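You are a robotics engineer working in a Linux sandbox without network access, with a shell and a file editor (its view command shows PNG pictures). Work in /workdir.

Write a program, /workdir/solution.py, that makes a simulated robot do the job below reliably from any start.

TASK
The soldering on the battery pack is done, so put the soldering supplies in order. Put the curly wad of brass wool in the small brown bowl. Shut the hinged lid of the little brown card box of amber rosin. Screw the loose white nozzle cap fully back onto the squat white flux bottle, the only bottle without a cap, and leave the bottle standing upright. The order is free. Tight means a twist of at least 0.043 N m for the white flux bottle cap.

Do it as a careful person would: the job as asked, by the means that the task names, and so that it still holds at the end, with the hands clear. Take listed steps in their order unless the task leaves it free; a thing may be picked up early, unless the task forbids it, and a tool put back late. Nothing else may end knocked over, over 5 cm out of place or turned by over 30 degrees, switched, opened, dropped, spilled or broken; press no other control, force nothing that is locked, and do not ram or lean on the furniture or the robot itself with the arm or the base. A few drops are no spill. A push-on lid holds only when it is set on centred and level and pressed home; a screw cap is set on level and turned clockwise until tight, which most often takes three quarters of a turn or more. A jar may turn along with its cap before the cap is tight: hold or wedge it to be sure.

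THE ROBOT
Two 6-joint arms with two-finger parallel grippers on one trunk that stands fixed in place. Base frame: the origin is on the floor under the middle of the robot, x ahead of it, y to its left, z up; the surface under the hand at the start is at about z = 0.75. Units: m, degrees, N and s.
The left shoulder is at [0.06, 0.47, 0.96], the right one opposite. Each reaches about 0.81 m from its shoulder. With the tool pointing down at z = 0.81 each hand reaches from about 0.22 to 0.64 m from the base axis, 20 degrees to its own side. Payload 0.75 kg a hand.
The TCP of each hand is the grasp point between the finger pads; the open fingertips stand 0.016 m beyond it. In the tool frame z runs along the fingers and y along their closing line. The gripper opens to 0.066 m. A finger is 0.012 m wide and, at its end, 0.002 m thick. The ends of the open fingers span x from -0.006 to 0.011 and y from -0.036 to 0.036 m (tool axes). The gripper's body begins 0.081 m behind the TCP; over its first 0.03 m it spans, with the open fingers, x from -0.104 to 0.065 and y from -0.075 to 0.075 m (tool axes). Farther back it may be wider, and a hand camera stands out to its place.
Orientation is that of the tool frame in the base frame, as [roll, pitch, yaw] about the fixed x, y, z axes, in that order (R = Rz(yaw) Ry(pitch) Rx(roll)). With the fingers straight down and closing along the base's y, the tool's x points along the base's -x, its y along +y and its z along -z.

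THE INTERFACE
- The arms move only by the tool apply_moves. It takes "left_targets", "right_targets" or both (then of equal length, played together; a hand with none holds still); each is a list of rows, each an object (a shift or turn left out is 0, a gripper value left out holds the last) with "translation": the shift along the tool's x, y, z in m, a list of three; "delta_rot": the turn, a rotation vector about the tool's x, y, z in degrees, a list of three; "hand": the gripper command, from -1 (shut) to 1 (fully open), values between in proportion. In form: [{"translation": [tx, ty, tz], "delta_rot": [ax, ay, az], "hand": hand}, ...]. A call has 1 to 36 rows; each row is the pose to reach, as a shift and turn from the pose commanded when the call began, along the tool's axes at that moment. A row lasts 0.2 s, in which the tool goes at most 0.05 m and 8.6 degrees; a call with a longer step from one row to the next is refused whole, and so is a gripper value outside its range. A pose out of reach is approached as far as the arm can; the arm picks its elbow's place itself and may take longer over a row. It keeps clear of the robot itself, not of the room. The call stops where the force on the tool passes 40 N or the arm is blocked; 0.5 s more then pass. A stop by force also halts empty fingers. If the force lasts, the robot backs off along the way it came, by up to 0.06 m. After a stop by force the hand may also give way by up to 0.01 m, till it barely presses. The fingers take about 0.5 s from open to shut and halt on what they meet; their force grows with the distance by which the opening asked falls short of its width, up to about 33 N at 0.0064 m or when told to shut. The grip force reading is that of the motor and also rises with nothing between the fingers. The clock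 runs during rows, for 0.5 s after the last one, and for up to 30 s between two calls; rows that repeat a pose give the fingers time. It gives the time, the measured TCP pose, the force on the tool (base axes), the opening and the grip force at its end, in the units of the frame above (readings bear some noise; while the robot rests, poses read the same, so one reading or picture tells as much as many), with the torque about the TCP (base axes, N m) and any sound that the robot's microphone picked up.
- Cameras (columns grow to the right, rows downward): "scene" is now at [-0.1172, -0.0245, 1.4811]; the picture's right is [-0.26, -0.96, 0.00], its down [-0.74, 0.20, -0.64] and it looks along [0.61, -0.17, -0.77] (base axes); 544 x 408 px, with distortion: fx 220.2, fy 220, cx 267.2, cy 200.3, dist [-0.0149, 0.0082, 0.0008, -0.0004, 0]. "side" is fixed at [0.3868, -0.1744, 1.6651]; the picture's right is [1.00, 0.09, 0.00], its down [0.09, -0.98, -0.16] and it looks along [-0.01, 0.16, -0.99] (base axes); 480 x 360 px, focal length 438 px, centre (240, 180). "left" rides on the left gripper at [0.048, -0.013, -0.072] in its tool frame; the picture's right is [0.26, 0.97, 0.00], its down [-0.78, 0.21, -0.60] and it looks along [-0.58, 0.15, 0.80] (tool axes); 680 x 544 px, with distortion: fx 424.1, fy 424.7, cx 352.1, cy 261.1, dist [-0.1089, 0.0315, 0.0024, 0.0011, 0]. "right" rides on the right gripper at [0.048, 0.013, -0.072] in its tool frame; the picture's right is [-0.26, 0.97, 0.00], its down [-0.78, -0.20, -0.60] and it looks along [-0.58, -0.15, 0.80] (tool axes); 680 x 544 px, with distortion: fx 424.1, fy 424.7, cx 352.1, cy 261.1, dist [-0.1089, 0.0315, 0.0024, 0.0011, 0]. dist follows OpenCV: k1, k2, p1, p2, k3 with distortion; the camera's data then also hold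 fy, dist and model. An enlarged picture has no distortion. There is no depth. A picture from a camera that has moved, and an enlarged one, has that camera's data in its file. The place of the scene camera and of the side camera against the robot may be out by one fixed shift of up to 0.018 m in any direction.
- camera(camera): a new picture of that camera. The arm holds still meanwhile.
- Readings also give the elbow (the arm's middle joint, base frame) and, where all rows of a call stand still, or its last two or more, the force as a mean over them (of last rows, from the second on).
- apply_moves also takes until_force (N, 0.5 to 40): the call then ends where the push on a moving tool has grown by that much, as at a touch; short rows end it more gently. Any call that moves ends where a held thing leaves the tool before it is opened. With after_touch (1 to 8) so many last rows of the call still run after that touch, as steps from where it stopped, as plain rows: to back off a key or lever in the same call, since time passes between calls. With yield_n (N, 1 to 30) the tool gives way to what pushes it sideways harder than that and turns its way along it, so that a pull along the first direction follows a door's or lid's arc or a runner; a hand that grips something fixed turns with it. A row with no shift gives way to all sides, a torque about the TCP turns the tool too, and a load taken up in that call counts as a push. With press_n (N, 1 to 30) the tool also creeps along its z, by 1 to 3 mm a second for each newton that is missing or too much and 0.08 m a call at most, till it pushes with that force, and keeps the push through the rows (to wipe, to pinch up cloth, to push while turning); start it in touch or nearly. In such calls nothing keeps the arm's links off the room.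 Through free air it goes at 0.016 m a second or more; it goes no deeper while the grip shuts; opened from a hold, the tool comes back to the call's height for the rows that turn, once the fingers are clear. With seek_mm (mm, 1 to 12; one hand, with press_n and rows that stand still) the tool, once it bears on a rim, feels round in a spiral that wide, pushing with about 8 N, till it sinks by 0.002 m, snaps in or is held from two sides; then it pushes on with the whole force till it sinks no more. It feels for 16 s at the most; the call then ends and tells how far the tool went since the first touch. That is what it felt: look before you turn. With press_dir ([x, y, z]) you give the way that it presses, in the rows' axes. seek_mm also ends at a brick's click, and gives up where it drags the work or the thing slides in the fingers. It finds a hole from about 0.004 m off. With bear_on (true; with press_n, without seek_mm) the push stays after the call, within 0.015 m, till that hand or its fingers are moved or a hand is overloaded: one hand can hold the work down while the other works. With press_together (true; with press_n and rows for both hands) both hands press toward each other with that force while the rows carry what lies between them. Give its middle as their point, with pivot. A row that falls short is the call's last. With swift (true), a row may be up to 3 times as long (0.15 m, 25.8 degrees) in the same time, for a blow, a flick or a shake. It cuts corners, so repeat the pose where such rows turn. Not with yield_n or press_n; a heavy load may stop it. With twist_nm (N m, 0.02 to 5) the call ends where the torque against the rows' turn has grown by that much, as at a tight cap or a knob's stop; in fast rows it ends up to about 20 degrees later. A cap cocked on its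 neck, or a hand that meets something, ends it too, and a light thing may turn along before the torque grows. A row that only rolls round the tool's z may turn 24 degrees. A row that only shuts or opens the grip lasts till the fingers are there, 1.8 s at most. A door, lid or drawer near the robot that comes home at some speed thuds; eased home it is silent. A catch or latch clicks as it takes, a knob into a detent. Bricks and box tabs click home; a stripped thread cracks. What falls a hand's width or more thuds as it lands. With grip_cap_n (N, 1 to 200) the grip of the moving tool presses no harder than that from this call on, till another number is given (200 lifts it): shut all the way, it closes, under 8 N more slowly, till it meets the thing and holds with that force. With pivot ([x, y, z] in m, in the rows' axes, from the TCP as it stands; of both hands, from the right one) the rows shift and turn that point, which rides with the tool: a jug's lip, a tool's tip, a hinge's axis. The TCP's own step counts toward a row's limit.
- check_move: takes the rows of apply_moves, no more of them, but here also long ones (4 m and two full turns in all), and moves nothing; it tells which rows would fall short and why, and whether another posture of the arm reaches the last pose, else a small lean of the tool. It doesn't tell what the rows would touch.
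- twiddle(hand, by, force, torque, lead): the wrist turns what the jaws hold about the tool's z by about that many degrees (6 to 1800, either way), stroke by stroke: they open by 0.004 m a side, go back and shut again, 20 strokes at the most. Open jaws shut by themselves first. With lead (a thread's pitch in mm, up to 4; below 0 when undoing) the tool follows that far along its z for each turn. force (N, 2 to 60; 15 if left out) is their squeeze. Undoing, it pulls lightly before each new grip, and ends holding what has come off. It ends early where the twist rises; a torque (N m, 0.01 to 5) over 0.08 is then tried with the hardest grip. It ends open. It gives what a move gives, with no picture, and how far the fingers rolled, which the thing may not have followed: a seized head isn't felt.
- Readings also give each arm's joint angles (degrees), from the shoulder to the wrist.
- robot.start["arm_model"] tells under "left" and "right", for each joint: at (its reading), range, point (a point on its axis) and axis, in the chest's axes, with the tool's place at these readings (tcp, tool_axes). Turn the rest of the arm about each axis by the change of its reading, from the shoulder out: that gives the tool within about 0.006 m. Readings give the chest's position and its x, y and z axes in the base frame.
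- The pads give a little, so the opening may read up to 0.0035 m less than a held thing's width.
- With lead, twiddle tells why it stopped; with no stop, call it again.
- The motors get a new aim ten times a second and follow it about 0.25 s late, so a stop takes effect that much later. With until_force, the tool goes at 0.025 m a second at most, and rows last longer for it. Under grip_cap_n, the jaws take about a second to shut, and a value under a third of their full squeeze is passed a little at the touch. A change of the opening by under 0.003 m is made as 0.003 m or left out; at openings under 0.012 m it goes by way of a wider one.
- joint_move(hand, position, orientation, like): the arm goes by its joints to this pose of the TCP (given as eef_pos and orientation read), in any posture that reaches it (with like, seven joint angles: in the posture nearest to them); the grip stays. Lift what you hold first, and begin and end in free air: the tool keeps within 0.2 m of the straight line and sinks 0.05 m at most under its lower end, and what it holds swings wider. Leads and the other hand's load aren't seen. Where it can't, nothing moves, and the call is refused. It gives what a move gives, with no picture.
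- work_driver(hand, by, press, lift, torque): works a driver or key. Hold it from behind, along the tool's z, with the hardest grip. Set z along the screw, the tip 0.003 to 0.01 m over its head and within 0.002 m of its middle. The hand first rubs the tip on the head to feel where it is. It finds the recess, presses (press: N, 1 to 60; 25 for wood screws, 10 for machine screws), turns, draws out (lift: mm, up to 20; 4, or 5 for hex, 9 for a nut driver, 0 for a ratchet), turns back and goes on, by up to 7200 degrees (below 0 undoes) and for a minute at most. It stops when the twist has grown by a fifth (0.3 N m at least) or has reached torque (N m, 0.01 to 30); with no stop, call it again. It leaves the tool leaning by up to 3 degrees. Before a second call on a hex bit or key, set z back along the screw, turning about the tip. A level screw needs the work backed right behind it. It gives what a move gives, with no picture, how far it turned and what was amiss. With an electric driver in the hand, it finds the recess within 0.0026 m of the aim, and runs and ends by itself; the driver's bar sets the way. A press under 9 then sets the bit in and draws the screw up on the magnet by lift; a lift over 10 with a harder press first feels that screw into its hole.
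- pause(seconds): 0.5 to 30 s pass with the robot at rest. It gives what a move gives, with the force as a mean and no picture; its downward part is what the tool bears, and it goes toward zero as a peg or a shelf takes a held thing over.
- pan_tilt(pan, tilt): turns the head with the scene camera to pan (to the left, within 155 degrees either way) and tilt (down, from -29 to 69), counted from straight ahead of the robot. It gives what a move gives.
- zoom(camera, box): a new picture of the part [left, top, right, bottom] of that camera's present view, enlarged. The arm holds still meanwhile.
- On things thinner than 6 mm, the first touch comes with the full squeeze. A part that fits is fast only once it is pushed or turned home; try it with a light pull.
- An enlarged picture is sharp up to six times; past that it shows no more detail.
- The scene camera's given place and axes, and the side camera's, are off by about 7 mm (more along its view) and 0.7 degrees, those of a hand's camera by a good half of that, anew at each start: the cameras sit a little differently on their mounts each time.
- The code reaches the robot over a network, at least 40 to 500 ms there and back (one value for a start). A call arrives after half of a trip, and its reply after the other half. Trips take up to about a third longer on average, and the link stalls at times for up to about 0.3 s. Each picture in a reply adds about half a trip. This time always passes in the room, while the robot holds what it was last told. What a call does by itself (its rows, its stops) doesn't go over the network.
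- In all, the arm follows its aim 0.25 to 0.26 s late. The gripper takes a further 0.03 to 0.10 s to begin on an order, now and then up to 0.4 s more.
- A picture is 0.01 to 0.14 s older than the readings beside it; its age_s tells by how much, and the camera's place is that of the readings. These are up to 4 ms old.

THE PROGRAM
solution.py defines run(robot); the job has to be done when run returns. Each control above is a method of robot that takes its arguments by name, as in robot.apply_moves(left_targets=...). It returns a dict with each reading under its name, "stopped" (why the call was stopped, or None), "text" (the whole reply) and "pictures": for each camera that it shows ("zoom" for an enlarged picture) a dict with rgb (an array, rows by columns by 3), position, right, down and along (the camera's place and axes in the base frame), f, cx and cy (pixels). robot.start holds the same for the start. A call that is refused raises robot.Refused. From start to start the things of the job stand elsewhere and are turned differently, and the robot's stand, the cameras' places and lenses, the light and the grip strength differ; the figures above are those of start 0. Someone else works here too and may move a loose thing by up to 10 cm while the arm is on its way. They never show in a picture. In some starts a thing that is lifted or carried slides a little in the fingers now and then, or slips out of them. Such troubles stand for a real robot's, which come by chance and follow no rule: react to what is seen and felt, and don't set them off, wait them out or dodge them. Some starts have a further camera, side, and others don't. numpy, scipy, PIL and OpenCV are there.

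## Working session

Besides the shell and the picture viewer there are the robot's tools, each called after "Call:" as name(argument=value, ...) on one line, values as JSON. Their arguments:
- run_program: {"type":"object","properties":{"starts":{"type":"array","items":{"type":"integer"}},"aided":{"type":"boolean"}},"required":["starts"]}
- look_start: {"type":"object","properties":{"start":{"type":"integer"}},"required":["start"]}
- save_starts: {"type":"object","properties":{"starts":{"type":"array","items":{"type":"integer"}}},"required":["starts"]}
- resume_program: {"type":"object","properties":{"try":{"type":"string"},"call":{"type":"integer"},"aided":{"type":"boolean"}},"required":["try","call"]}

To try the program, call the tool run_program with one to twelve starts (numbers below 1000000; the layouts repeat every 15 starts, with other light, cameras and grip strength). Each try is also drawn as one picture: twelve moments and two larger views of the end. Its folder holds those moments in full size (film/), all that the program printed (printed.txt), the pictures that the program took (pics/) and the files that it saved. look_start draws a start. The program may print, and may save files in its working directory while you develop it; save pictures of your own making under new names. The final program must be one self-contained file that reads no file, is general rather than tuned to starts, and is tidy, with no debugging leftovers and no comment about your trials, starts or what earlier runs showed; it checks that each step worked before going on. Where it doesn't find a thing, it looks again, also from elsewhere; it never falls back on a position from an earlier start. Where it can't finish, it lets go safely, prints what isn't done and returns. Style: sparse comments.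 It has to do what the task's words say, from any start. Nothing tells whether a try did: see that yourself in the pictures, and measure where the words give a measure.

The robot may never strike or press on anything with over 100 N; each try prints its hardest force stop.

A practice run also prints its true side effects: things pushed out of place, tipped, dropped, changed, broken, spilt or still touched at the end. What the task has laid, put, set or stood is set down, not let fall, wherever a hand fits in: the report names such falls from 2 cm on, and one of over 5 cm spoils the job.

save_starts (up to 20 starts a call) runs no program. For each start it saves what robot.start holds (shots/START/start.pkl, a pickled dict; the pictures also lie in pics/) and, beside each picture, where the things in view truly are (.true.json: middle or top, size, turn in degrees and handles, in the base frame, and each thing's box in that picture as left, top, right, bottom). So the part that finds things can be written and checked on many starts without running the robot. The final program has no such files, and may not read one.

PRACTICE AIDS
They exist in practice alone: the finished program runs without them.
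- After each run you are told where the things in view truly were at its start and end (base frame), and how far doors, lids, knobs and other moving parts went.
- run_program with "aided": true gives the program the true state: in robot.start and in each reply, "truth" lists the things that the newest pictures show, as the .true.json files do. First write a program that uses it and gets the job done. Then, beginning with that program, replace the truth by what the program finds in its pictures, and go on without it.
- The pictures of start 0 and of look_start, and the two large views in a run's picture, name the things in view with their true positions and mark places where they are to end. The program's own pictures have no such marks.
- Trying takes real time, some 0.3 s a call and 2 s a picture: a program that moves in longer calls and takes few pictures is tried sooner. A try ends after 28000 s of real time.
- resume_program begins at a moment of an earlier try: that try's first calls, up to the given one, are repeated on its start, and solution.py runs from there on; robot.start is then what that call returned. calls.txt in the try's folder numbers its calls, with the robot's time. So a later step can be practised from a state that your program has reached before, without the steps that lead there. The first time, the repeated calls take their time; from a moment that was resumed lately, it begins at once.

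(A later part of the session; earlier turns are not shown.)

Call:
run_program(starts=[200,201,202,203,204,205,206,207,208,209,210,211])

```text
start 200: the program ran to its end; ended at 319 s after 196 calls; force stops 0; side effects: none; picture: runs/031_start200/film.png
truly, at the start (base frame, m): brass wool wad middle [0.445, -0.048, 0.758], turned -156.0 degrees; brown scrap bowl middle [0.568, -0.283, 0.764], turned -91.0 degrees; rosin box lid middle [0.469, 0.07, 0.779], turned to 110.0 degrees (shut 0.0, open 140.0); white flux bottle middle [0.527, -0.054, 0.785], turned 88.0 degrees; red balance wire middle [0.281, 0.131, 0.798]; white balance wire middle [0.272, 0.115, 0.797]; yellow balance wire middle [0.278, 0.14, 0.795]; work lamp head middle [0.512, 0.243, 0.919], turned to -0.0 degrees (shut -35.0, open 35.0); bare battery pack middle [0.297, 0.124, 0.773], turned -106.0 degrees; grey power lead middle [0.359, 0.191, 0.779]; solder wire middle [0.413, 0.192, 0.78]; solder spool middle [0.425, 0.19, 0.763], turned -90.0 degrees; pink wire offcut middle [0.371, 0.2, 0.751]; rosin box middle [0.45, 0.07, 0.757], turned -90.0 degrees; steel tweezers middle [0.287, 0.251, 0.754], turned -69.0 degrees; tweezers leg middle [0.287, 0.237, 0.754], turned to -0.0 degrees (shut 0.0, open 5.0)
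truly, at the end (base frame, m): brass wool wad middle [0.57, -0.286, 0.771], turned 170.0 degrees; brown scrap bowl middle [0.569, -0.283, 0.764], turned -91.0 degrees; rosin box lid middle [0.446, 0.069, 0.765], turned to -0.0 degrees (shut 0.0, open 140.0); white flux bottle middle [0.434, -0.129, 0.785], turned -82.0 degrees; white flux bottle cap middle [0.434, -0.129, 0.827], turned 175.0 degrees; combination pliers middle [0.352, -0.251, 0.758], turned -90.0 degrees; pliers handle middle [0.324, -0.273, 0.758], turned to 0.0 degrees (shut 0.0, open 32.0); iron switch middle [0.304, -0.115, 0.773], turned to -12.0 degrees (shut -12.0, open 12.0); soldering iron middle [0.328, -0.067, 0.76], turned -118.0 degrees; work lamp head middle [0.512, 0.243, 0.919], turned to -0.0 degrees (shut -35.0, open 35.0); yellow balance wire middle [0.278, 0.14, 0.795]; red balance wire middle [0.281, 0.131, 0.798]; white balance wire middle [0.272, 0.115, 0.797]; grey power lead middle [0.359, 0.191, 0.779]; tweezers leg middle [0.287, 0.237, 0.754], turned to -0.0 degrees (shut 0.0, open 5.0); steel tweezers middle [0.287, 0.251, 0.754], turned -69.0 degrees
truly, parts that move: rosin box lid turns from 0 (shut) to 140 (open) degrees: 110 at the start, -0 to 110 on the way, -0 at the end; work lamp head turns from -35 (shut) to 35 (open) degrees: -0 at the start, -0 to -0 on the way, -0 at the end; tweezers leg turns from 0 (shut) to 5 (open) degrees: -0 at the start, -0 to -0 on the way, -0 at the end; iron switch turns from -12 (shut) to 12 (open) degrees: -12 at the start, -12 to -12 on the way, -12 at the end; pliers handle turns from 0 (shut) to 32 (open) degrees: 0 at the start, 0 to 0 on the way, 0 at the end; glue gun trigger turns from 0 (shut) to 20 (open) degrees: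 -0 at the start, -0 to -0 on the way, -0 at the end

start 201: the program ran to its end; ended at 296 s after 180 calls; force stops 0; side effects: none; picture: runs/031_start201/film.png
truly, at the start (base frame, m): brass wool wad middle [0.518, -0.029, 0.758], turned -110.0 degrees; brown scrap bowl middle [0.563, -0.26, 0.764], turned 160.0 degrees; rosin box lid middle [0.519, 0.07, 0.779], turned to 110.0 degrees (shut 0.0, open 140.0); white flux bottle middle [0.603, -0.054, 0.785], turned 94.0 degrees; combination pliers middle [0.402, -0.251, 0.758], turned -90.0 degrees; pliers handle middle [0.374, -0.273, 0.758], turned to 0.0 degrees (shut 0.0, open 32.0); iron switch middle [0.354, -0.115, 0.773], turned to -12.0 degrees (shut -12.0, open 12.0); white balance wire middle [0.322, 0.115, 0.797]; red power lead middle [0.275, 0.112, 0.79]; red balance wire middle [0.331, 0.131, 0.798]; yellow balance wire middle [0.328, 0.14, 0.795]; soldering iron middle [0.378, -0.067, 0.76], turned -118.0 degrees; bare battery pack middle [0.347, 0.124, 0.773], turned -106.0 degrees; grey power lead middle [0.409, 0.191, 0.779]; tweezers leg middle [0.337, 0.237, 0.754], turned to -0.0 degrees (shut 0.0, open 5.0); steel tweezers middle [0.337, 0.251, 0.754], turned -69.0 degrees
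truly, at the end (base frame, m): brass wool wad middle [0.57, -0.257, 0.77], turned -166.0 degrees; brown scrap bowl middle [0.564, -0.26, 0.764], turned 160.0 degrees; rosin box lid middle [0.497, 0.07, 0.765], turned to -0.0 degrees (shut 0.0, open 140.0); white flux bottle middle [0.466, -0.159, 0.785], turned -49.0 degrees; white flux bottle cap middle [0.466, -0.159, 0.827], turned -58.0 degrees; combination pliers middle [0.402, -0.251, 0.758], turned -90.0 degrees; iron switch middle [0.354, -0.115, 0.773], turned to -12.0 degrees (shut -12.0, open 12.0); pliers handle middle [0.374, -0.273, 0.758], turned to 0.0 degrees (shut 0.0, open 32.0); soldering iron middle [0.378, -0.067, 0.76], turned -118.0 degrees; yellow balance wire middle [0.328, 0.14, 0.795]; red balance wire middle [0.331, 0.131, 0.798]; white balance wire middle [0.322, 0.115, 0.797]; red power lead middle [0.275, 0.112, 0.79]; work lamp head middle [0.562, 0.243, 0.919], turned to -0.0 degrees (shut -35.0, open 35.0); iron cord middle [0.381, -0.344, 0.683]; tweezers leg middle [0.337, 0.237, 0.754], turned to -0.0 degrees (shut 0.0, open 5.0)
truly, parts that move: rosin box lid turns from 0 (shut) to 140 (open) degrees: 110 at the start, -0 to 110 on the way, -0 at the end; pliers handle turns from 0 (shut) to 32 (open) degrees: 0 at the start, 0 to 0 on the way, 0 at the end; iron switch turns from -12 (shut) to 12 (open) degrees: -12 at the start, -12 to -12 on the way, -12 at the end; tweezers leg turns from 0 (shut) to 5 (open) degrees: -0 at the start, -0 to -0 on the way, -0 at the end; work lamp head turns from -35 (shut) to 35 (open) degrees: -0 at the start, -0 to -0 on the way, -0 at the end; glue gun trigger turns from 0 (shut) to 20 (open) degrees: -0 at the start, -0 to -0 on the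 way, -0 at the end

start 202: the program ran to its end; ended at 274 s after 221 calls; force stops 0; side effects: none; picture: runs/031_start202/film.png
truly, at the start (base frame, m): brass wool wad middle [0.444, -0.084, 0.758], turned -108.0 degrees; brown scrap bowl middle [0.504, -0.295, 0.764], turned 176.0 degrees; rosin box lid middle [0.469, 0.07, 0.779], turned to 110.0 degrees (shut 0.0, open 140.0); white flux bottle middle [0.542, -0.06, 0.785], turned -68.0 degrees; red balance wire middle [0.281, 0.131, 0.798]; white balance wire middle [0.272, 0.115, 0.797]; yellow balance wire middle [0.278, 0.14, 0.795]; red power lead middle [0.225, 0.112, 0.79]; bare battery pack middle [0.297, 0.124, 0.773], turned -106.0 degrees; grey power lead middle [0.359, 0.191, 0.779]; work lamp head middle [0.512, 0.243, 0.919], turned to -0.0 degrees (shut -35.0, open 35.0); iron switch middle [0.304, -0.115, 0.773], turned to -12.0 degrees (shut -12.0, open 12.0); solder wire middle [0.413, 0.192, 0.78]; soldering iron middle [0.328, -0.067, 0.76], turned -118.0 degrees; tweezers leg middle [0.287, 0.237, 0.754], turned to -0.0 degrees (shut 0.0, open 5.0); steel tweezers middle [0.287, 0.251, 0.754], turned -69.0 degrees
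truly, at the end (base frame, m): brass wool wad middle [0.501, -0.297, 0.764], turned 150.0 degrees; brown scrap bowl middle [0.504, -0.295, 0.764], turned 176.0 degrees; rosin box lid middle [0.447, 0.071, 0.765], turned to -0.0 degrees (shut 0.0, open 140.0); white flux bottle middle [0.441, -0.129, 0.785], turned 141.0 degrees; white flux bottle cap middle [0.441, -0.129, 0.827], turned -160.0 degrees; combination pliers middle [0.352, -0.251, 0.758], turned -90.0 degrees; pliers handle middle [0.324, -0.273, 0.758], turned to 0.0 degrees (shut 0.0, open 32.0); iron switch middle [0.304, -0.115, 0.773], turned to -12.0 degrees (shut -12.0, open 12.0); soldering iron middle [0.328, -0.067, 0.76], turned -118.0 degrees; work lamp head middle [0.512, 0.243, 0.919], turned to -0.0 degrees (shut -35.0, open 35.0); yellow balance wire middle [0.278, 0.14, 0.795]; red balance wire middle [0.281, 0.131, 0.798]; white balance wire middle [0.272, 0.115, 0.797]; grey power lead middle [0.359, 0.191, 0.779]; tweezers leg middle [0.287, 0.237, 0.754], turned to -0.0 degrees (shut 0.0, open 5.0); steel tweezers middle [0.287, 0.251, 0.754], turned -69.0 degrees
truly, parts that move: rosin box lid turns from 0 (shut) to 140 (open) degrees: 110 at the start, -0 to 110 on the way, -0 at the end; work lamp head turns from -35 (shut) to 35 (open) degrees: -0 at the start, -0 to -0 on the way, -0 at the end; iron switch turns from -12 (shut) to 12 (open) degrees: -12 at the start, -12 to -12 on the way, -12 at the end; tweezers leg turns from 0 (shut) to 5 (open) degrees: -0 at the start, -0 to -0 on the way, -0 at the end; pliers handle turns from 0 (shut) to 32 (open) degrees: 0 at the start, 0 to 0 on the way, 0 at the end; glue gun trigger turns from 0 (shut) to 20 (open) degrees: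 -0 at the start, -0 to -0 on the way, -0 at the end

start 203: the program ran to its end; ended at 292 s after 188 calls; force stops 0; side effects: none; picture: runs/031_start203/film.png
truly, at the start (base frame, m): brass wool wad middle [0.477, -0.113, 0.758], turned 171.0 degrees; brown scrap bowl middle [0.537, -0.269, 0.764], turned -55.0 degrees; rosin box lid middle [0.469, 0.07, 0.779], turned to 110.0 degrees (shut 0.0, open 140.0); white flux bottle middle [0.524, -0.025, 0.785], turned 163.0 degrees; red balance wire middle [0.281, 0.131, 0.798]; white balance wire middle [0.272, 0.115, 0.797]; yellow balance wire middle [0.278, 0.14, 0.795]; work lamp head middle [0.512, 0.243, 0.919], turned to -0.0 degrees (shut -35.0, open 35.0); bare battery pack middle [0.297, 0.124, 0.773], turned -106.0 degrees; grey power lead middle [0.359, 0.191, 0.779]; solder wire middle [0.413, 0.192, 0.78]; combination pliers middle [0.352, -0.251, 0.758], turned -90.0 degrees; pliers handle middle [0.324, -0.273, 0.758], turned to 0.0 degrees (shut 0.0, open 32.0); solder spool middle [0.425, 0.19, 0.763], turned -90.0 degrees; rosin box middle [0.45, 0.07, 0.757], turned -90.0 degrees; pink wire offcut middle [0.371, 0.2, 0.751]
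truly, at the end (base frame, m): brass wool wad middle [0.543, -0.267, 0.771], turned 136.0 degrees; brown scrap bowl middle [0.539, -0.266, 0.764], turned -56.0 degrees; rosin box lid middle [0.447, 0.069, 0.765], turned to -0.0 degrees (shut 0.0, open 140.0); white flux bottle middle [0.417, -0.118, 0.785], turned -8.0 degrees; white flux bottle cap middle [0.417, -0.118, 0.827], turned -172.0 degrees; combination pliers middle [0.352, -0.251, 0.758], turned -90.0 degrees; pliers handle middle [0.324, -0.273, 0.758], turned to 0.0 degrees (shut 0.0, open 32.0); iron switch middle [0.304, -0.115, 0.773], turned to -12.0 degrees (shut -12.0, open 12.0); soldering iron middle [0.328, -0.067, 0.76], turned -118.0 degrees; work lamp head middle [0.512, 0.243, 0.919], turned to -0.0 degrees (shut -35.0, open 35.0); yellow balance wire middle [0.278, 0.14, 0.795]; red balance wire middle [0.281, 0.131, 0.798]; white balance wire middle [0.272, 0.115, 0.797]; grey power lead middle [0.359, 0.191, 0.779]; tweezers leg middle [0.287, 0.237, 0.754], turned to -0.0 degrees (shut 0.0, open 5.0); steel tweezers middle [0.287, 0.251, 0.754], turned -69.0 degrees
truly, parts that move: rosin box lid turns from 0 (shut) to 140 (open) degrees: 110 at the start, -0 to 110 on the way, -0 at the end; work lamp head turns from -35 (shut) to 35 (open) degrees: -0 at the start, -0 to -0 on the way, -0 at the end; pliers handle turns from 0 (shut) to 32 (open) degrees: 0 at the start, 0 to 0 on the way, 0 at the end; iron switch turns from -12 (shut) to 12 (open) degrees: -12 at the start, -12 to -12 on the way, -12 at the end; tweezers leg turns from 0 (shut) to 5 (open) degrees: -0 at the start, -0 to -0 on the way, -0 at the end; glue gun trigger turns from 0 (shut) to 20 (open) degrees: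 -0 at the start, -0 to -0 on the way, -0 at the end

start 204: the program ran to its end; ended at 470 s after 338 calls; force stops 0; side effects: none; picture: runs/031_start204/film.png
truly, at the start (base frame, m): brass wool wad middle [0.493, -0.053, 0.758], turned -61.0 degrees; brown scrap bowl middle [0.613, -0.234, 0.764], turned -13.0 degrees; rosin box lid middle [0.519, 0.07, 0.779], turned to 110.0 degrees (shut 0.0, open 140.0); white flux bottle middle [0.576, -0.028, 0.785], turned -95.0 degrees; red balance wire middle [0.331, 0.131, 0.798]; white balance wire middle [0.322, 0.115, 0.797]; yellow balance wire middle [0.328, 0.14, 0.795]; red power lead middle [0.275, 0.112, 0.79]; bare battery pack middle [0.347, 0.124, 0.773], turned -106.0 degrees; iron switch middle [0.354, -0.115, 0.773], turned to -12.0 degrees (shut -12.0, open 12.0); grey power lead middle [0.409, 0.191, 0.779]; soldering iron middle [0.378, -0.067, 0.76], turned -118.0 degrees; solder wire middle [0.463, 0.192, 0.78]; tweezers leg middle [0.337, 0.237, 0.754], turned to -0.0 degrees (shut 0.0, open 5.0); steel tweezers middle [0.337, 0.251, 0.754], turned -69.0 degrees; work lamp head middle [0.562, 0.244, 0.919], turned to -0.0 degrees (shut -35.0, open 35.0)
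truly, at the end (base frame, m): brass wool wad middle [0.613, -0.247, 0.771], turned 62.0 degrees; brown scrap bowl middle [0.611, -0.239, 0.764], turned -12.0 degrees; rosin box lid middle [0.497, 0.069, 0.765], turned to -0.0 degrees (shut 0.0, open 140.0); white flux bottle middle [0.453, -0.142, 0.785], turned 53.0 degrees; white flux bottle cap middle [0.453, -0.142, 0.827], turned -148.0 degrees; combination pliers middle [0.402, -0.251, 0.758], turned -90.0 degrees; iron switch middle [0.354, -0.115, 0.773], turned to -12.0 degrees (shut -12.0, open 12.0); pliers handle middle [0.375, -0.273, 0.758], turned to 0.0 degrees (shut 0.0, open 32.0); soldering iron middle [0.378, -0.067, 0.76], turned -118.0 degrees; yellow balance wire middle [0.328, 0.14, 0.795]; red balance wire middle [0.331, 0.131, 0.798]; white balance wire middle [0.322, 0.115, 0.797]; red power lead middle [0.275, 0.112, 0.79]; work lamp head middle [0.562, 0.244, 0.919], turned to -0.0 degrees (shut -35.0, open 35.0); iron cord middle [0.382, -0.344, 0.683]; tweezers leg middle [0.337, 0.237, 0.754], turned to -0.0 degrees (shut 0.0, open 5.0)
truly, parts that move: rosin box lid turns from 0 (shut) to 140 (open) degrees: 110 at the start, -0 to 110 on the way, -0 at the end; iron switch turns from -12 (shut) to 12 (open) degrees: -12 at the start, -12 to -12 on the way, -12 at the end; tweezers leg turns from 0 (shut) to 5 (open) degrees: -0 at the start, -0 to -0 on the way, -0 at the end; work lamp head turns from -35 (shut) to 35 (open) degrees: -0 at the start, -0 to -0 on the way, -0 at the end; pliers handle turns from 0 (shut) to 32 (open) degrees: 0 at the start, 0 to 0 on the way, 0 at the end; glue gun trigger turns from 0 (shut) to 20 (open) degrees: -0 at the start, -0 to -0 on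 the way, -0 at the end

start 205: the program ran to its end; ended at 374 s after 247 calls; force stops 0; side effects: none; picture: runs/031_start205/film.png
truly, at the start (base frame, m): brass wool wad middle [0.476, 0.005, 0.758], turned 93.0 degrees; brown scrap bowl middle [0.51, -0.202, 0.764], turned -75.0 degrees; rosin box lid middle [0.469, 0.12, 0.779], turned to 110.0 degrees (shut 0.0, open 140.0); white flux bottle middle [0.567, 0.015, 0.785], turned -143.0 degrees; iron switch middle [0.304, -0.065, 0.773], turned to -12.0 degrees (shut -12.0, open 12.0); red balance wire middle [0.281, 0.181, 0.798]; white balance wire middle [0.272, 0.165, 0.797]; yellow balance wire middle [0.278, 0.19, 0.795]; combination pliers middle [0.352, -0.201, 0.758], turned -90.0 degrees; work lamp head middle [0.512, 0.294, 0.919], turned to -0.0 degrees (shut -35.0, open 35.0); soldering iron middle [0.328, -0.017, 0.76], turned -118.0 degrees; pliers handle middle [0.325, -0.223, 0.758], turned to 0.0 degrees (shut 0.0, open 32.0); red power lead middle [0.225, 0.162, 0.79]; bare battery pack middle [0.297, 0.174, 0.773], turned -106.0 degrees; grey power lead middle [0.359, 0.241, 0.779]; solder wire middle [0.413, 0.242, 0.78]
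truly, at the end (base frame, m): brass wool wad middle [0.517, -0.201, 0.772], turned 77.0 degrees; brown scrap bowl middle [0.51, -0.202, 0.764], turned -74.0 degrees; rosin box lid middle [0.448, 0.12, 0.765], turned to -0.0 degrees (shut 0.0, open 140.0); white flux bottle middle [0.424, -0.102, 0.785], turned -10.0 degrees; white flux bottle cap middle [0.424, -0.102, 0.827], turned -169.0 degrees; combination pliers middle [0.352, -0.201, 0.758], turned -90.0 degrees; pliers handle middle [0.325, -0.223, 0.758], turned to 0.0 degrees (shut 0.0, open 32.0); iron switch middle [0.304, -0.065, 0.773], turned to -12.0 degrees (shut -12.0, open 12.0); work lamp head middle [0.512, 0.294, 0.919], turned to -0.0 degrees (shut -35.0, open 35.0); soldering iron middle [0.328, -0.017, 0.76], turned -118.0 degrees; red balance wire middle [0.281, 0.181, 0.798]; yellow balance wire middle [0.278, 0.19, 0.795]; white balance wire middle [0.272, 0.165, 0.797]; red power lead middle [0.225, 0.162, 0.79]; grey power lead middle [0.359, 0.241, 0.779]; red half case middle [0.35, -0.428, 0.76], turned -87.0 degrees
truly, parts that move: rosin box lid turns from 0 (shut) to 140 (open) degrees: 110 at the start, -0 to 110 on the way, -0 at the end; iron switch turns from -12 (shut) to 12 (open) degrees: -12 at the start, -12 to -12 on the way, -12 at the end; work lamp head turns from -35 (shut) to 35 (open) degrees: -0 at the start, -0 to -0 on the way, -0 at the end; pliers handle turns from 0 (shut) to 32 (open) degrees: 0 at the start, 0 to 0 on the way, 0 at the end; tweezers leg turns from 0 (shut) to 5 (open) degrees: -0 at the start, -0 to -0 on the way, -0 at the end; glue gun trigger turns from 0 (shut) to 20 (open) degrees: -0 at the start, -0 to -0 on the way, -0 at the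 end

start 206: the program ran to its end; ended at 340 s after 206 calls; force stops 0; side effects: none; picture: runs/031_start206/film.png
truly, at the start (base frame, m): brass wool wad middle [0.502, -0.107, 0.758], turned -178.0 degrees; brown scrap bowl middle [0.549, -0.317, 0.764], turned -85.0 degrees; rosin box lid middle [0.519, 0.07, 0.779], turned to 110.0 degrees (shut 0.0, open 140.0); white flux bottle middle [0.574, -0.044, 0.785], turned -87.0 degrees; red balance wire middle [0.331, 0.131, 0.798]; white balance wire middle [0.322, 0.115, 0.797]; yellow balance wire middle [0.328, 0.14, 0.795]; red power lead middle [0.275, 0.112, 0.79]; bare battery pack middle [0.347, 0.124, 0.773], turned -106.0 degrees; grey power lead middle [0.409, 0.191, 0.779]; solder wire middle [0.463, 0.192, 0.78]; combination pliers middle [0.402, -0.251, 0.758], turned -90.0 degrees; pliers handle middle [0.374, -0.273, 0.758], turned to 0.0 degrees (shut 0.0, open 32.0); tweezers leg middle [0.337, 0.237, 0.754], turned to -0.0 degrees (shut 0.0, open 5.0); work lamp head middle [0.562, 0.243, 0.919], turned to -0.0 degrees (shut -35.0, open 35.0); steel tweezers middle [0.337, 0.251, 0.754], turned -69.0 degrees
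truly, at the end (base frame, m): brass wool wad middle [0.552, -0.32, 0.773], turned 171.0 degrees; brown scrap bowl middle [0.55, -0.318, 0.764], turned -86.0 degrees; rosin box lid middle [0.497, 0.069, 0.765], turned to -0.0 degrees (shut 0.0, open 140.0); white flux bottle middle [0.462, -0.141, 0.785], turned 124.0 degrees; white flux bottle cap middle [0.462, -0.141, 0.827], turned -118.0 degrees; combination pliers middle [0.402, -0.251, 0.758], turned -90.0 degrees; iron switch middle [0.354, -0.115, 0.773], turned to -12.0 degrees (shut -12.0, open 12.0); pliers handle middle [0.374, -0.273, 0.758], turned to 0.0 degrees (shut 0.0, open 32.0); soldering iron middle [0.378, -0.067, 0.76], turned -118.0 degrees; yellow balance wire middle [0.328, 0.14, 0.795]; red balance wire middle [0.331, 0.131, 0.798]; white balance wire middle [0.322, 0.115, 0.797]; work lamp head middle [0.562, 0.243, 0.919], turned to -0.0 degrees (shut -35.0, open 35.0); red power lead middle [0.275, 0.112, 0.79]; iron cord middle [0.381, -0.344, 0.683]; tweezers leg middle [0.337, 0.237, 0.754], turned to -0.0 degrees (shut 0.0, open 5.0)
truly, parts that move: rosin box lid turns from 0 (shut) to 140 (open) degrees: 110 at the start, -0 to 110 on the way, -0 at the end; pliers handle turns from 0 (shut) to 32 (open) degrees: 0 at the start, 0 to 0 on the way, 0 at the end; tweezers leg turns from 0 (shut) to 5 (open) degrees: -0 at the start, -0 to -0 on the way, -0 at the end; work lamp head turns from -35 (shut) to 35 (open) degrees: -0 at the start, -0 to -0 on the way, -0 at the end; iron switch turns from -12 (shut) to 12 (open) degrees: -12 at the start, -12 to -12 on the way, -12 at the end; glue gun trigger turns from 0 (shut) to 20 (open) degrees: -0 at the start, -0 to -0 on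 the way, -0 at the end

start 207: the program ran to its end; ended at 359 s after 208 calls; force stops 0; side effects: none; picture: runs/031_start207/film.png
truly, at the start (base frame, m): brass wool wad middle [0.434, -0.117, 0.758], turned -90.0 degrees; brown scrap bowl middle [0.546, -0.28, 0.764], turned 163.0 degrees; rosin box lid middle [0.469, 0.02, 0.779], turned to 110.0 degrees (shut 0.0, open 140.0); white flux bottle middle [0.512, -0.072, 0.785], turned -4.0 degrees; red balance wire middle [0.281, 0.081, 0.798]; yellow balance wire middle [0.278, 0.09, 0.795]; white balance wire middle [0.272, 0.065, 0.797]; work lamp head middle [0.512, 0.193, 0.919], turned to -0.0 degrees (shut -35.0, open 35.0); grey power lead middle [0.359, 0.141, 0.779]; bare battery pack middle [0.297, 0.074, 0.773], turned -106.0 degrees; solder wire middle [0.413, 0.142, 0.78]; solder spool middle [0.425, 0.14, 0.763], turned -90.0 degrees; pink wire offcut middle [0.371, 0.15, 0.751]; steel tweezers middle [0.287, 0.201, 0.754], turned -69.0 degrees; tweezers leg middle [0.287, 0.187, 0.754], turned to -0.0 degrees (shut 0.0, open 5.0); rosin box middle [0.45, 0.02, 0.757], turned -90.0 degrees
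truly, at the end (base frame, m): brass wool wad middle [0.551, -0.278, 0.772], turned -116.0 degrees; brown scrap bowl middle [0.549, -0.28, 0.764], turned 163.0 degrees; rosin box lid middle [0.447, 0.019, 0.765], turned to -0.0 degrees (shut 0.0, open 140.0); white flux bottle middle [0.445, -0.127, 0.785], turned -110.0 degrees; white flux bottle cap middle [0.445, -0.127, 0.827], turned -117.0 degrees; iron switch middle [0.304, -0.165, 0.773], turned to -12.0 degrees (shut -12.0, open 12.0); soldering iron middle [0.328, -0.117, 0.76], turned -118.0 degrees; combination pliers middle [0.352, -0.301, 0.758], turned -90.0 degrees; pliers handle middle [0.324, -0.323, 0.758], turned to 0.0 degrees (shut 0.0, open 32.0); work lamp head middle [0.512, 0.193, 0.919], turned to -0.0 degrees (shut -35.0, open 35.0); direct socket middle [0.414, 0.382, 0.805], turned -88.0 degrees; test bulb middle [0.471, 0.454, 0.876], turned -88.0 degrees; rosin box middle [0.449, 0.019, 0.757], turned -90.0 degrees; yellow balance wire middle [0.278, 0.09, 0.795]; red balance wire middle [0.281, 0.081, 0.798]; steel tweezers middle [0.287, 0.201, 0.754], turned -69.0 degrees
truly, parts that move: rosin box lid turns from 0 (shut) to 140 (open) degrees: 110 at the start, -0 to 110 on the way, -0 at the end; work lamp head turns from -35 (shut) to 35 (open) degrees: -0 at the start, -0 to -0 on the way, -0 at the end; tweezers leg turns from 0 (shut) to 5 (open) degrees: -0 at the start, -0 to -0 on the way, -0 at the end; iron switch turns from -12 (shut) to 12 (open) degrees: -12 at the start, -12 to -12 on the way, -12 at the end; pliers handle turns from 0 (shut) to 32 (open) degrees: 0 at the start, 0 to 0 on the way, 0 at the end; glue gun trigger turns from 0 (shut) to 20 (open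) degrees: -0 at the start, -0 to -0 on the way, -0 at the end

start 208: the program ran to its end; ended at 262 s after 181 calls; force stops 0; side effects: none; picture: runs/031_start208/film.png
truly, at the start (base frame, m): brass wool wad middle [0.479, -0.089, 0.758], turned 162.0 degrees; brown scrap bowl middle [0.569, -0.199, 0.764], turned -89.0 degrees; rosin box lid middle [0.469, 0.07, 0.779], turned to 110.0 degrees (shut 0.0, open 140.0); white flux bottle middle [0.567, -0.058, 0.785], turned 58.0 degrees; red balance wire middle [0.281, 0.131, 0.798]; white balance wire middle [0.272, 0.115, 0.797]; yellow balance wire middle [0.278, 0.14, 0.795]; work lamp head middle [0.512, 0.243, 0.919], turned to -0.0 degrees (shut -35.0, open 35.0); bare battery pack middle [0.297, 0.124, 0.773], turned -106.0 degrees; grey power lead middle [0.359, 0.191, 0.779]; red power lead middle [0.225, 0.112, 0.79]; solder wire middle [0.413, 0.192, 0.78]; solder spool middle [0.425, 0.19, 0.763], turned -90.0 degrees; pink wire offcut middle [0.371, 0.2, 0.751]; rosin box middle [0.45, 0.07, 0.757], turned -90.0 degrees; tweezers leg middle [0.287, 0.237, 0.754], turned to -0.0 degrees (shut 0.0, open 5.0)
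truly, at the end (base frame, m): brass wool wad middle [0.572, -0.205, 0.773], turned 106.0 degrees; brown scrap bowl middle [0.569, -0.199, 0.764], turned -89.0 degrees; rosin box lid middle [0.447, 0.069, 0.765], turned to -0.0 degrees (shut 0.0, open 140.0); white flux bottle middle [0.45, -0.136, 0.785], turned -41.0 degrees; white flux bottle cap middle [0.45, -0.136, 0.827], turned -118.0 degrees; combination pliers middle [0.352, -0.251, 0.758], turned -90.0 degrees; pliers handle middle [0.324, -0.273, 0.758], turned to 0.0 degrees (shut 0.0, open 32.0); iron switch middle [0.304, -0.115, 0.773], turned to -12.0 degrees (shut -12.0, open 12.0); soldering iron middle [0.328, -0.067, 0.76], turned -118.0 degrees; work lamp head middle [0.512, 0.243, 0.919], turned to -0.0 degrees (shut -35.0, open 35.0); red balance wire middle [0.281, 0.131, 0.798]; yellow balance wire middle [0.278, 0.14, 0.795]; white balance wire middle [0.272, 0.115, 0.797]; grey power lead middle [0.359, 0.191, 0.779]; tweezers leg middle [0.287, 0.237, 0.754], turned to -0.0 degrees (shut 0.0, open 5.0); steel tweezers middle [0.287, 0.251, 0.754], turned -69.0 degrees
truly, parts that move: rosin box lid turns from 0 (shut) to 140 (open) degrees: 110 at the start, -0 to 110 on the way, -0 at the end; work lamp head turns from -35 (shut) to 35 (open) degrees: -0 at the start, -0 to -0 on the way, -0 at the end; tweezers leg turns from 0 (shut) to 5 (open) degrees: -0 at the start, -0 to -0 on the way, -0 at the end; pliers handle turns from 0 (shut) to 32 (open) degrees: 0 at the start, 0 to 0 on the way, 0 at the end; iron switch turns from -12 (shut) to 12 (open) degrees: -12 at the start, -12 to -12 on the way, -12 at the end; glue gun trigger turns from 0 (shut) to 20 (open) degrees: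 -0 at the start, -0 to -0 on the way, -0 at the end

start 209: the program ran to its end; ended at 271 s after 188 calls; force stops 0; side effects: none; picture: runs/031_start209/film.png
truly, at the start (base frame, m): brass wool wad middle [0.51, -0.103, 0.758], turned 13.0 degrees; brown scrap bowl middle [0.549, -0.26, 0.764], turned -4.0 degrees; rosin box lid middle [0.519, 0.07, 0.779], turned to 110.0 degrees (shut 0.0, open 140.0); white flux bottle middle [0.603, -0.043, 0.785], turned 107.0 degrees; red balance wire middle [0.331, 0.131, 0.798]; white balance wire middle [0.322, 0.115, 0.797]; yellow balance wire middle [0.328, 0.14, 0.795]; red power lead middle [0.275, 0.112, 0.79]; bare battery pack middle [0.347, 0.124, 0.773], turned -106.0 degrees; iron switch middle [0.354, -0.115, 0.773], turned to -12.0 degrees (shut -12.0, open 12.0); combination pliers middle [0.402, -0.251, 0.758], turned -90.0 degrees; grey power lead middle [0.409, 0.191, 0.779]; pliers handle middle [0.374, -0.273, 0.758], turned to 0.0 degrees (shut 0.0, open 32.0); work lamp head middle [0.562, 0.243, 0.919], turned to -0.0 degrees (shut -35.0, open 35.0); soldering iron middle [0.378, -0.067, 0.76], turned -118.0 degrees; solder wire middle [0.463, 0.192, 0.78]
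truly, at the end (base frame, m): brass wool wad middle [0.55, -0.257, 0.771], turned -7.0 degrees; brown scrap bowl middle [0.55, -0.259, 0.764], turned -4.0 degrees; rosin box lid middle [0.497, 0.07, 0.765], turned to -0.0 degrees (shut 0.0, open 140.0); white flux bottle middle [0.461, -0.153, 0.785], turned -45.0 degrees; white flux bottle cap middle [0.461, -0.153, 0.827], turned -108.0 degrees; combination pliers middle [0.402, -0.251, 0.758], turned -90.0 degrees; iron switch middle [0.354, -0.115, 0.773], turned to -12.0 degrees (shut -12.0, open 12.0); pliers handle middle [0.374, -0.273, 0.758], turned to 0.0 degrees (shut 0.0, open 32.0); soldering iron middle [0.378, -0.067, 0.76], turned -118.0 degrees; yellow balance wire middle [0.328, 0.14, 0.795]; red balance wire middle [0.331, 0.131, 0.798]; white balance wire middle [0.322, 0.115, 0.797]; work lamp head middle [0.562, 0.243, 0.919], turned to -0.0 degrees (shut -35.0, open 35.0); red power lead middle [0.275, 0.112, 0.79]; iron cord middle [0.381, -0.344, 0.683]; tweezers leg middle [0.337, 0.237, 0.754], turned to -0.0 degrees (shut 0.0, open 5.0)
truly, parts that move: rosin box lid turns from 0 (shut) to 140 (open) degrees: 110 at the start, -0 to 110 on the way, -0 at the end; iron switch turns from -12 (shut) to 12 (open) degrees: -12 at the start, -12 to -12 on the way, -12 at the end; pliers handle turns from 0 (shut) to 32 (open) degrees: 0 at the start, 0 to 0 on the way, 0 at the end; work lamp head turns from -35 (shut) to 35 (open) degrees: -0 at the start, -0 to -0 on the way, -0 at the end; tweezers leg turns from 0 (shut) to 5 (open) degrees: -0 at the start, -0 to -0 on the way, -0 at the end; glue gun trigger turns from 0 (shut) to 20 (open) degrees: -0 at the start, -0 to -0 on the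 way, -0 at the end

start 210: the program ran to its end; ended at 314 s after 207 calls; force stops 0; side effects: none; picture: runs/031_start210/film.png
truly, at the start (base frame, m): brass wool wad middle [0.479, -0.039, 0.758], turned 97.0 degrees; brown scrap bowl middle [0.516, -0.245, 0.764], turned -114.0 degrees; rosin box lid middle [0.469, 0.07, 0.779], turned to 110.0 degrees (shut 0.0, open 140.0); white flux bottle middle [0.567, -0.031, 0.785], turned 132.0 degrees; red balance wire middle [0.281, 0.131, 0.798]; yellow balance wire middle [0.278, 0.14, 0.795]; white balance wire middle [0.272, 0.115, 0.797]; work lamp head middle [0.512, 0.243, 0.919], turned to -0.0 degrees (shut -35.0, open 35.0); grey power lead middle [0.359, 0.191, 0.779]; red power lead middle [0.225, 0.112, 0.79]; bare battery pack middle [0.297, 0.124, 0.773], turned -106.0 degrees; iron switch middle [0.304, -0.115, 0.773], turned to -12.0 degrees (shut -12.0, open 12.0); solder wire middle [0.413, 0.192, 0.78]; combination pliers middle [0.352, -0.251, 0.758], turned -90.0 degrees; soldering iron middle [0.328, -0.067, 0.76], turned -118.0 degrees; pliers handle middle [0.324, -0.273, 0.758], turned to 0.0 degrees (shut 0.0, open 32.0)
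truly, at the end (base frame, m): brass wool wad middle [0.516, -0.246, 0.771], turned 67.0 degrees; brown scrap bowl middle [0.515, -0.245, 0.764], turned -114.0 degrees; rosin box lid middle [0.447, 0.069, 0.765], turned to -0.0 degrees (shut 0.0, open 140.0); white flux bottle middle [0.436, -0.116, 0.785], turned -70.0 degrees; white flux bottle cap middle [0.436, -0.116, 0.827], turned -175.0 degrees; combination pliers middle [0.352, -0.251, 0.758], turned -90.0 degrees; pliers handle middle [0.324, -0.273, 0.758], turned to 0.0 degrees (shut 0.0, open 32.0); iron switch middle [0.304, -0.115, 0.773], turned to -12.0 degrees (shut -12.0, open 12.0); soldering iron middle [0.328, -0.067, 0.76], turned -118.0 degrees; work lamp head middle [0.512, 0.243, 0.919], turned to -0.0 degrees (shut -35.0, open 35.0); yellow balance wire middle [0.278, 0.14, 0.795]; red balance wire middle [0.281, 0.131, 0.798]; white balance wire middle [0.272, 0.115, 0.797]; grey power lead middle [0.359, 0.191, 0.779]; tweezers leg middle [0.287, 0.237, 0.754], turned to -0.0 degrees (shut 0.0, open 5.0); steel tweezers middle [0.287, 0.251, 0.754], turned -69.0 degrees
truly, parts that move: rosin box lid turns from 0 (shut) to 140 (open) degrees: 110 at the start, -0 to 110 on the way, -0 at the end; work lamp head turns from -35 (shut) to 35 (open) degrees: -0 at the start, -0 to -0 on the way, -0 at the end; iron switch turns from -12 (shut) to 12 (open) degrees: -12 at the start, -12 to -12 on the way, -12 at the end; pliers handle turns from 0 (shut) to 32 (open) degrees: 0 at the start, 0 to 0 on the way, 0 at the end; tweezers leg turns from 0 (shut) to 5 (open) degrees: -0 at the start, -0 to -0 on the way, -0 at the end; glue gun trigger turns from 0 (shut) to 20 (open) degrees: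 -0 at the start, -0 to -0 on the way, -0 at the end

start 211: the program ran to its end; ended at 273 s after 196 calls; force stops 0; side effects: none; picture: runs/031_start211/film.png
truly, at the start (base frame, m): brass wool wad middle [0.482, -0.034, 0.758], turned 9.0 degrees; brown scrap bowl middle [0.54, -0.311, 0.764], turned 156.0 degrees; rosin box lid middle [0.469, 0.07, 0.779], turned to 110.0 degrees (shut 0.0, open 140.0); white flux bottle middle [0.555, -0.043, 0.785], turned 172.0 degrees; white balance wire middle [0.272, 0.115, 0.797]; red balance wire middle [0.281, 0.131, 0.798]; yellow balance wire middle [0.278, 0.14, 0.795]; iron switch middle [0.304, -0.115, 0.773], turned to -12.0 degrees (shut -12.0, open 12.0); red power lead middle [0.225, 0.112, 0.79]; soldering iron middle [0.328, -0.067, 0.76], turned -118.0 degrees; bare battery pack middle [0.297, 0.124, 0.773], turned -106.0 degrees; combination pliers middle [0.352, -0.251, 0.758], turned -90.0 degrees; pliers handle middle [0.325, -0.273, 0.758], turned to 0.0 degrees (shut 0.0, open 32.0); grey power lead middle [0.359, 0.191, 0.779]; work lamp head middle [0.512, 0.244, 0.919], turned to -0.0 degrees (shut -35.0, open 35.0); solder wire middle [0.413, 0.192, 0.78]
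truly, at the end (base frame, m): brass wool wad middle [0.54, -0.307, 0.772], turned -8.0 degrees; brown scrap bowl middle [0.539, -0.31, 0.764], turned 155.0 degrees; rosin box lid middle [0.447, 0.07, 0.765], turned to -0.0 degrees (shut 0.0, open 140.0); white flux bottle middle [0.433, -0.132, 0.785], turned 13.0 degrees; white flux bottle cap middle [0.433, -0.132, 0.827], turned -143.0 degrees; combination pliers middle [0.352, -0.251, 0.758], turned -90.0 degrees; pliers handle middle [0.325, -0.273, 0.758], turned to 0.0 degrees (shut 0.0, open 32.0); iron switch middle [0.304, -0.115, 0.773], turned to -12.0 degrees (shut -12.0, open 12.0); soldering iron middle [0.328, -0.067, 0.76], turned -118.0 degrees; work lamp head middle [0.512, 0.244, 0.919], turned to -0.0 degrees (shut -35.0, open 35.0); yellow balance wire middle [0.278, 0.14, 0.795]; red balance wire middle [0.281, 0.131, 0.798]; white balance wire middle [0.272, 0.115, 0.797]; grey power lead middle [0.359, 0.191, 0.779]; tweezers leg middle [0.287, 0.237, 0.754], turned to -0.0 degrees (shut 0.0, open 5.0); steel tweezers middle [0.287, 0.251, 0.754], turned -69.0 degrees
truly, parts that move: rosin box lid turns from 0 (shut) to 140 (open) degrees: 110 at the start, -0 to 110 on the way, -0 at the end; iron switch turns from -12 (shut) to 12 (open) degrees: -12 at the start, -12 to -12 on the way, -12 at the end; pliers handle turns from 0 (shut) to 32 (open) degrees: 0 at the start, 0 to 0 on the way, 0 at the end; work lamp head turns from -35 (shut) to 35 (open) degrees: -0 at the start, -0 to -0 on the way, -0 at the end; tweezers leg turns from 0 (shut) to 5 (open) degrees: -0 at the start, -0 to -0 on the way, -0 at the end; glue gun trigger turns from 0 (shut) to 20 (open) degrees: -0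 at the start, -0 to -0 on the way, -0 at the end
```

```bash
cd /workdir; cp solution.py solution_031.py; for d in runs/031_*; do echo $d $(wc -c < $d/printed.txt) $(ls $d | tr '\n' ' '); done; head -c 1500 runs/031_start204/calls.txt; grep -v "apply_moves\|camera" runs/031_start204/calls.txt | head -20; grep -il "thud\|left the tool" runs/031_*/calls.txt
```

```text
runs/031_start200 0 calls.txt film film.png pics printed.txt solution.py
runs/031_start201 0 calls.txt film film.png pics printed.txt solution.py
runs/031_start202 0 calls.txt film film.png pics printed.txt solution.py
runs/031_start203 0 calls.txt film film.png pics printed.txt solution.py
runs/031_start204 0 calls.txt film film.png pics printed.txt solution.py
runs/031_start205 0 calls.txt film film.png pics printed.txt solution.py
runs/031_start206 0 calls.txt film film.png pics printed.txt solution.py
runs/031_start207 0 calls.txt film film.png pics printed.txt solution.py
runs/031_start208 0 calls.txt film film.png pics printed.txt solution.py
runs/031_start209 0 calls.txt film film.png pics printed.txt solution.py
runs/031_start210 0 calls.txt film film.png pics printed.txt solution.py
runs/031_start211 0 calls.txt film film.png pics printed.txt solution.py
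1 1.4 s joint_move
2 3.6 s joint_move
3 4.4 s apply_moves
4 5.4 s apply_moves
5 5.5 s camera
6 6.4 s apply_moves
7 7.4 s apply_moves
8 7.6 s camera
9 8.5 s apply_moves
10 13.3 s apply_moves
11 14.2 s apply_moves
12 14.3 s camera
13 15.7 s apply_moves
14 20.5 s apply_moves
15 22.1 s apply_moves
16 22.3 s camera
17 23.3 s apply_moves
18 28.2 s apply_moves
19 32.4 s apply_moves
20 32.5 s camera
21 33.9 s apply_moves
22 36.3 s apply_moves
23 36.4 s camera
24 38.0 s apply_moves
25 39.8 s apply_moves
26 39.9 s camera
27 41.1 s apply_moves
28 44.1 s apply_moves
29 44.2 s camera
30 45.7 s apply_moves
31 47.9 s apply_moves
32 48.0 s camera
33 49.2 s apply_moves
34 51.6 s apply_moves
35 51.7 s camera
36 54.9 s apply_moves
37 55.8 s apply_moves
38 56.5 s apply_moves
39 58.8 s apply_moves
40 60.0 s apply_moves
41 62.0 s apply_moves
42 64.0 s apply_moves
43 65.5 s apply_moves
44 66.2 s apply_moves
45 67.2 s apply_moves
46 68.3 s apply_moves
47 69.1 s apply_moves
48 70.0 s apply_moves
49 72.1 s apply_moves
50 72.9 s apply_moves
51 75.1 s apply_moves
52 75.2 s camera
53 76.8 s apply_moves
54 79.1 s apply_moves
55 79.1 s camera
56 80.3 s apply_moves
57 82.5 s apply_moves
58 82.6 s camera
59 85.7 s apply_moves
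60 86.5 s apply_moves
61 87.3 s apply_moves
62 89.3 s apply_moves
63 90.5 s apply_moves
64 92.6 s apply_moves
65 94.6 s apply_moves
66 96.2 s apply_moves
67 97.0 s apply_moves
68 98.0 s apply_moves
69 99.0 s apply_moves
70 99.8 s apply_moves
71 100.6 s apply_moves
72 102.8 s apply_moves1 1.4 s joint_move
2 3.6 s joint_move
308 420.1 s joint_move
```

View /workdir/runs/031_start204/film.png

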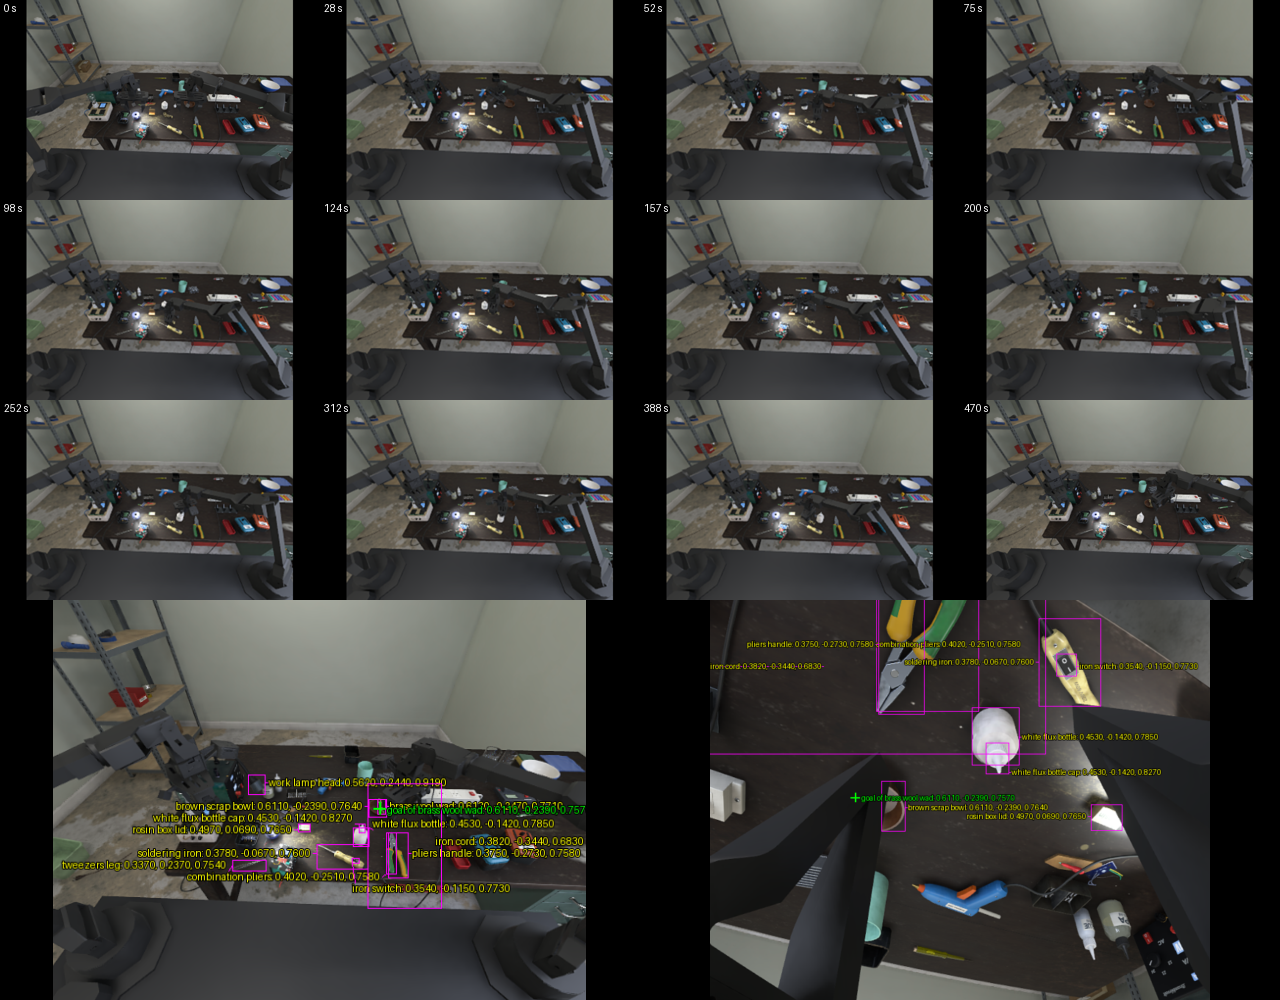

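```bash
cd /workdir && cat dev/show.py; ls runs/031_start204/pics | grep png | tr '\n' ' '; echo; sed -n 225,338p runs/031_start204/calls.txt | awk '{printf "%s:%s:%s ", $1,$2,substr($4,1,1)}'
```

```text
exec(open('dev/lib.py').read())
L=load(sys.argv[1]);ids=[int(a) for a in sys.argv[4:]] or None
ims,ii=pics(L,ids);cv2.imwrite('view/a.png',mont(ims,int(sys.argv[2]),float(sys.argv[3]),ii))
000_left.png 000_right.png 000_scene.png 000_side.png 006_right.png 009_right.png 014_right.png 019_right.png 024_right.png 028_right.png 032_right.png 035_right.png 039_right.png 043_right.png 064_right.png 067_right.png 071_right.png 092_right.png 096_right.png 099_right.png 119_right.png 123_right.png 128_right.png 131_right.png 135_right.png 144_right.png 149_right.png 152_right.png 156_right.png 158_right.png 161_right.png 167_right.png 172_right.png 176_right.png 179_right.png 181_right.png 183_right.png 189_right.png 194_right.png 198_right.png 200_right.png 203_right.png 212_right.png 214_right.png 216_right.png 247_right.png 249_right.png 254_right.png 274_right.png 278_right.png 281_right.png 284_right.png 303_right.png 306_right.png 310_right.png 329_right.png 332_right.png 335_right.png 351_right.png 354_right.png 357_right.png 366_right.png 368_right.png 378_right.png 
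225:310.0:a 226:311.3:a 227:312.5:a 228:313.7:a 229:314.9:a 230:316.1:a 231:317.3:a 232:318.5:a 233:319.5:a 234:320.5:a 235:322.2:a 236:323.0:a 237:325.9:a 238:325.9:c 239:327.5:a 240:329.5:a 241:329.6:c 242:331.2:a 243:333.2:a 244:333.3:c 245:335.0:a 246:337.6:a 247:337.7:c 248:341.0:a 249:342.0:a 250:342.8:a 251:343.6:a 252:345.6:a 253:346.9:a 254:348.8:a 255:350.9:a 256:352.5:a 257:353.3:a 258:354.3:a 259:355.3:a 260:356.1:a 261:357.1:a 262:359.2:a 263:360.0:a 264:362.6:a 265:362.7:c 266:364.4:a 267:366.4:a 268:366.5:c 269:368.2:a 270:370.8:a 271:370.9:c 272:374.2:a 273:375.0:a 274:375.8:a 275:376.6:a 276:378.5:a 277:379.7:a 278:381.7:a 279:383.7:a 280:385.3:a 281:386.2:a 282:387.2:a 283:388.2:a 284:389.0:a 285:390.0:a 286:392.0:a 287:392.8:a 288:395.5:a 289:395.6:c 290:397.2:a 291:399.2:a 292:399.3:c 293:400.8:a 294:403.4:a 295:403.4:c 296:406.8:a 297:407.7:a 298:408.5:a 299:409.3:a 300:411.5:a 301:412.7:a 302:414.7:a 303:415.6:a 304:416.4:a 305:417.6:a 306:418.4:a 307:419.2:a 308:420.1:j 309:422.5:a 310:422.6:c 311:424.0:a 312:426.1:a 313:426.2:c 314:427.7:a 315:430.7:a 316:430.8:c 317:433.9:a 318:434.8:a 319:435.6:a 320:436.4:a 321:438.6:a 322:440.6:a 323:443.6:a 324:443.7:c 325:445.0:a 326:445.1:c 327:446.0:a 328:447.9:a 329:448.7:a 330:449.7:a 331:451.5:a 332:452.7:a 333:457.6:a 334:459.8:a 335:459.9:c 336:460.9:a 337:465.7:a 338:469.9:a 
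```

```bash
cd /workdir && cat > dev/sh2.py <<'E'
import sys,glob,cv2,numpy as np,os
run,cols,sc=sys.argv[1],int(sys.argv[2]),float(sys.argv[3]);lo,hi=(int(a) for a in (sys.argv[4:6] or (1,9999)))
fs=[f for f in sorted(glob.glob(f'runs/{run}/pics/*right.png')) if lo<=int(os.path.basename(f)[:3])<=hi]
ims=[]
for f in fs:
    im=cv2.resize(cv2.imread(f),None,fx=sc,fy=sc,interpolation=cv2.INTER_AREA);im=(255*(im/255.)**.75).astype(np.uint8)
    cv2.putText(im,os.path.basename(f)[:3],(3,14),0,.5,(0,255,255),1);ims.append(im)
while len(ims)%cols:ims.append(ims[0]*0)
cv2.imwrite('view/a.png',np.vstack([np.hstack(ims[i:i+cols]) for i in range(0,len(ims),cols)]))
E
python3 dev/sh2.py 031_start204 5 .45 19 135; cp view/a.png view/b.png; python3 dev/sh2.py 031_start204 5 .45 274 380
```

```text
(no output)
```

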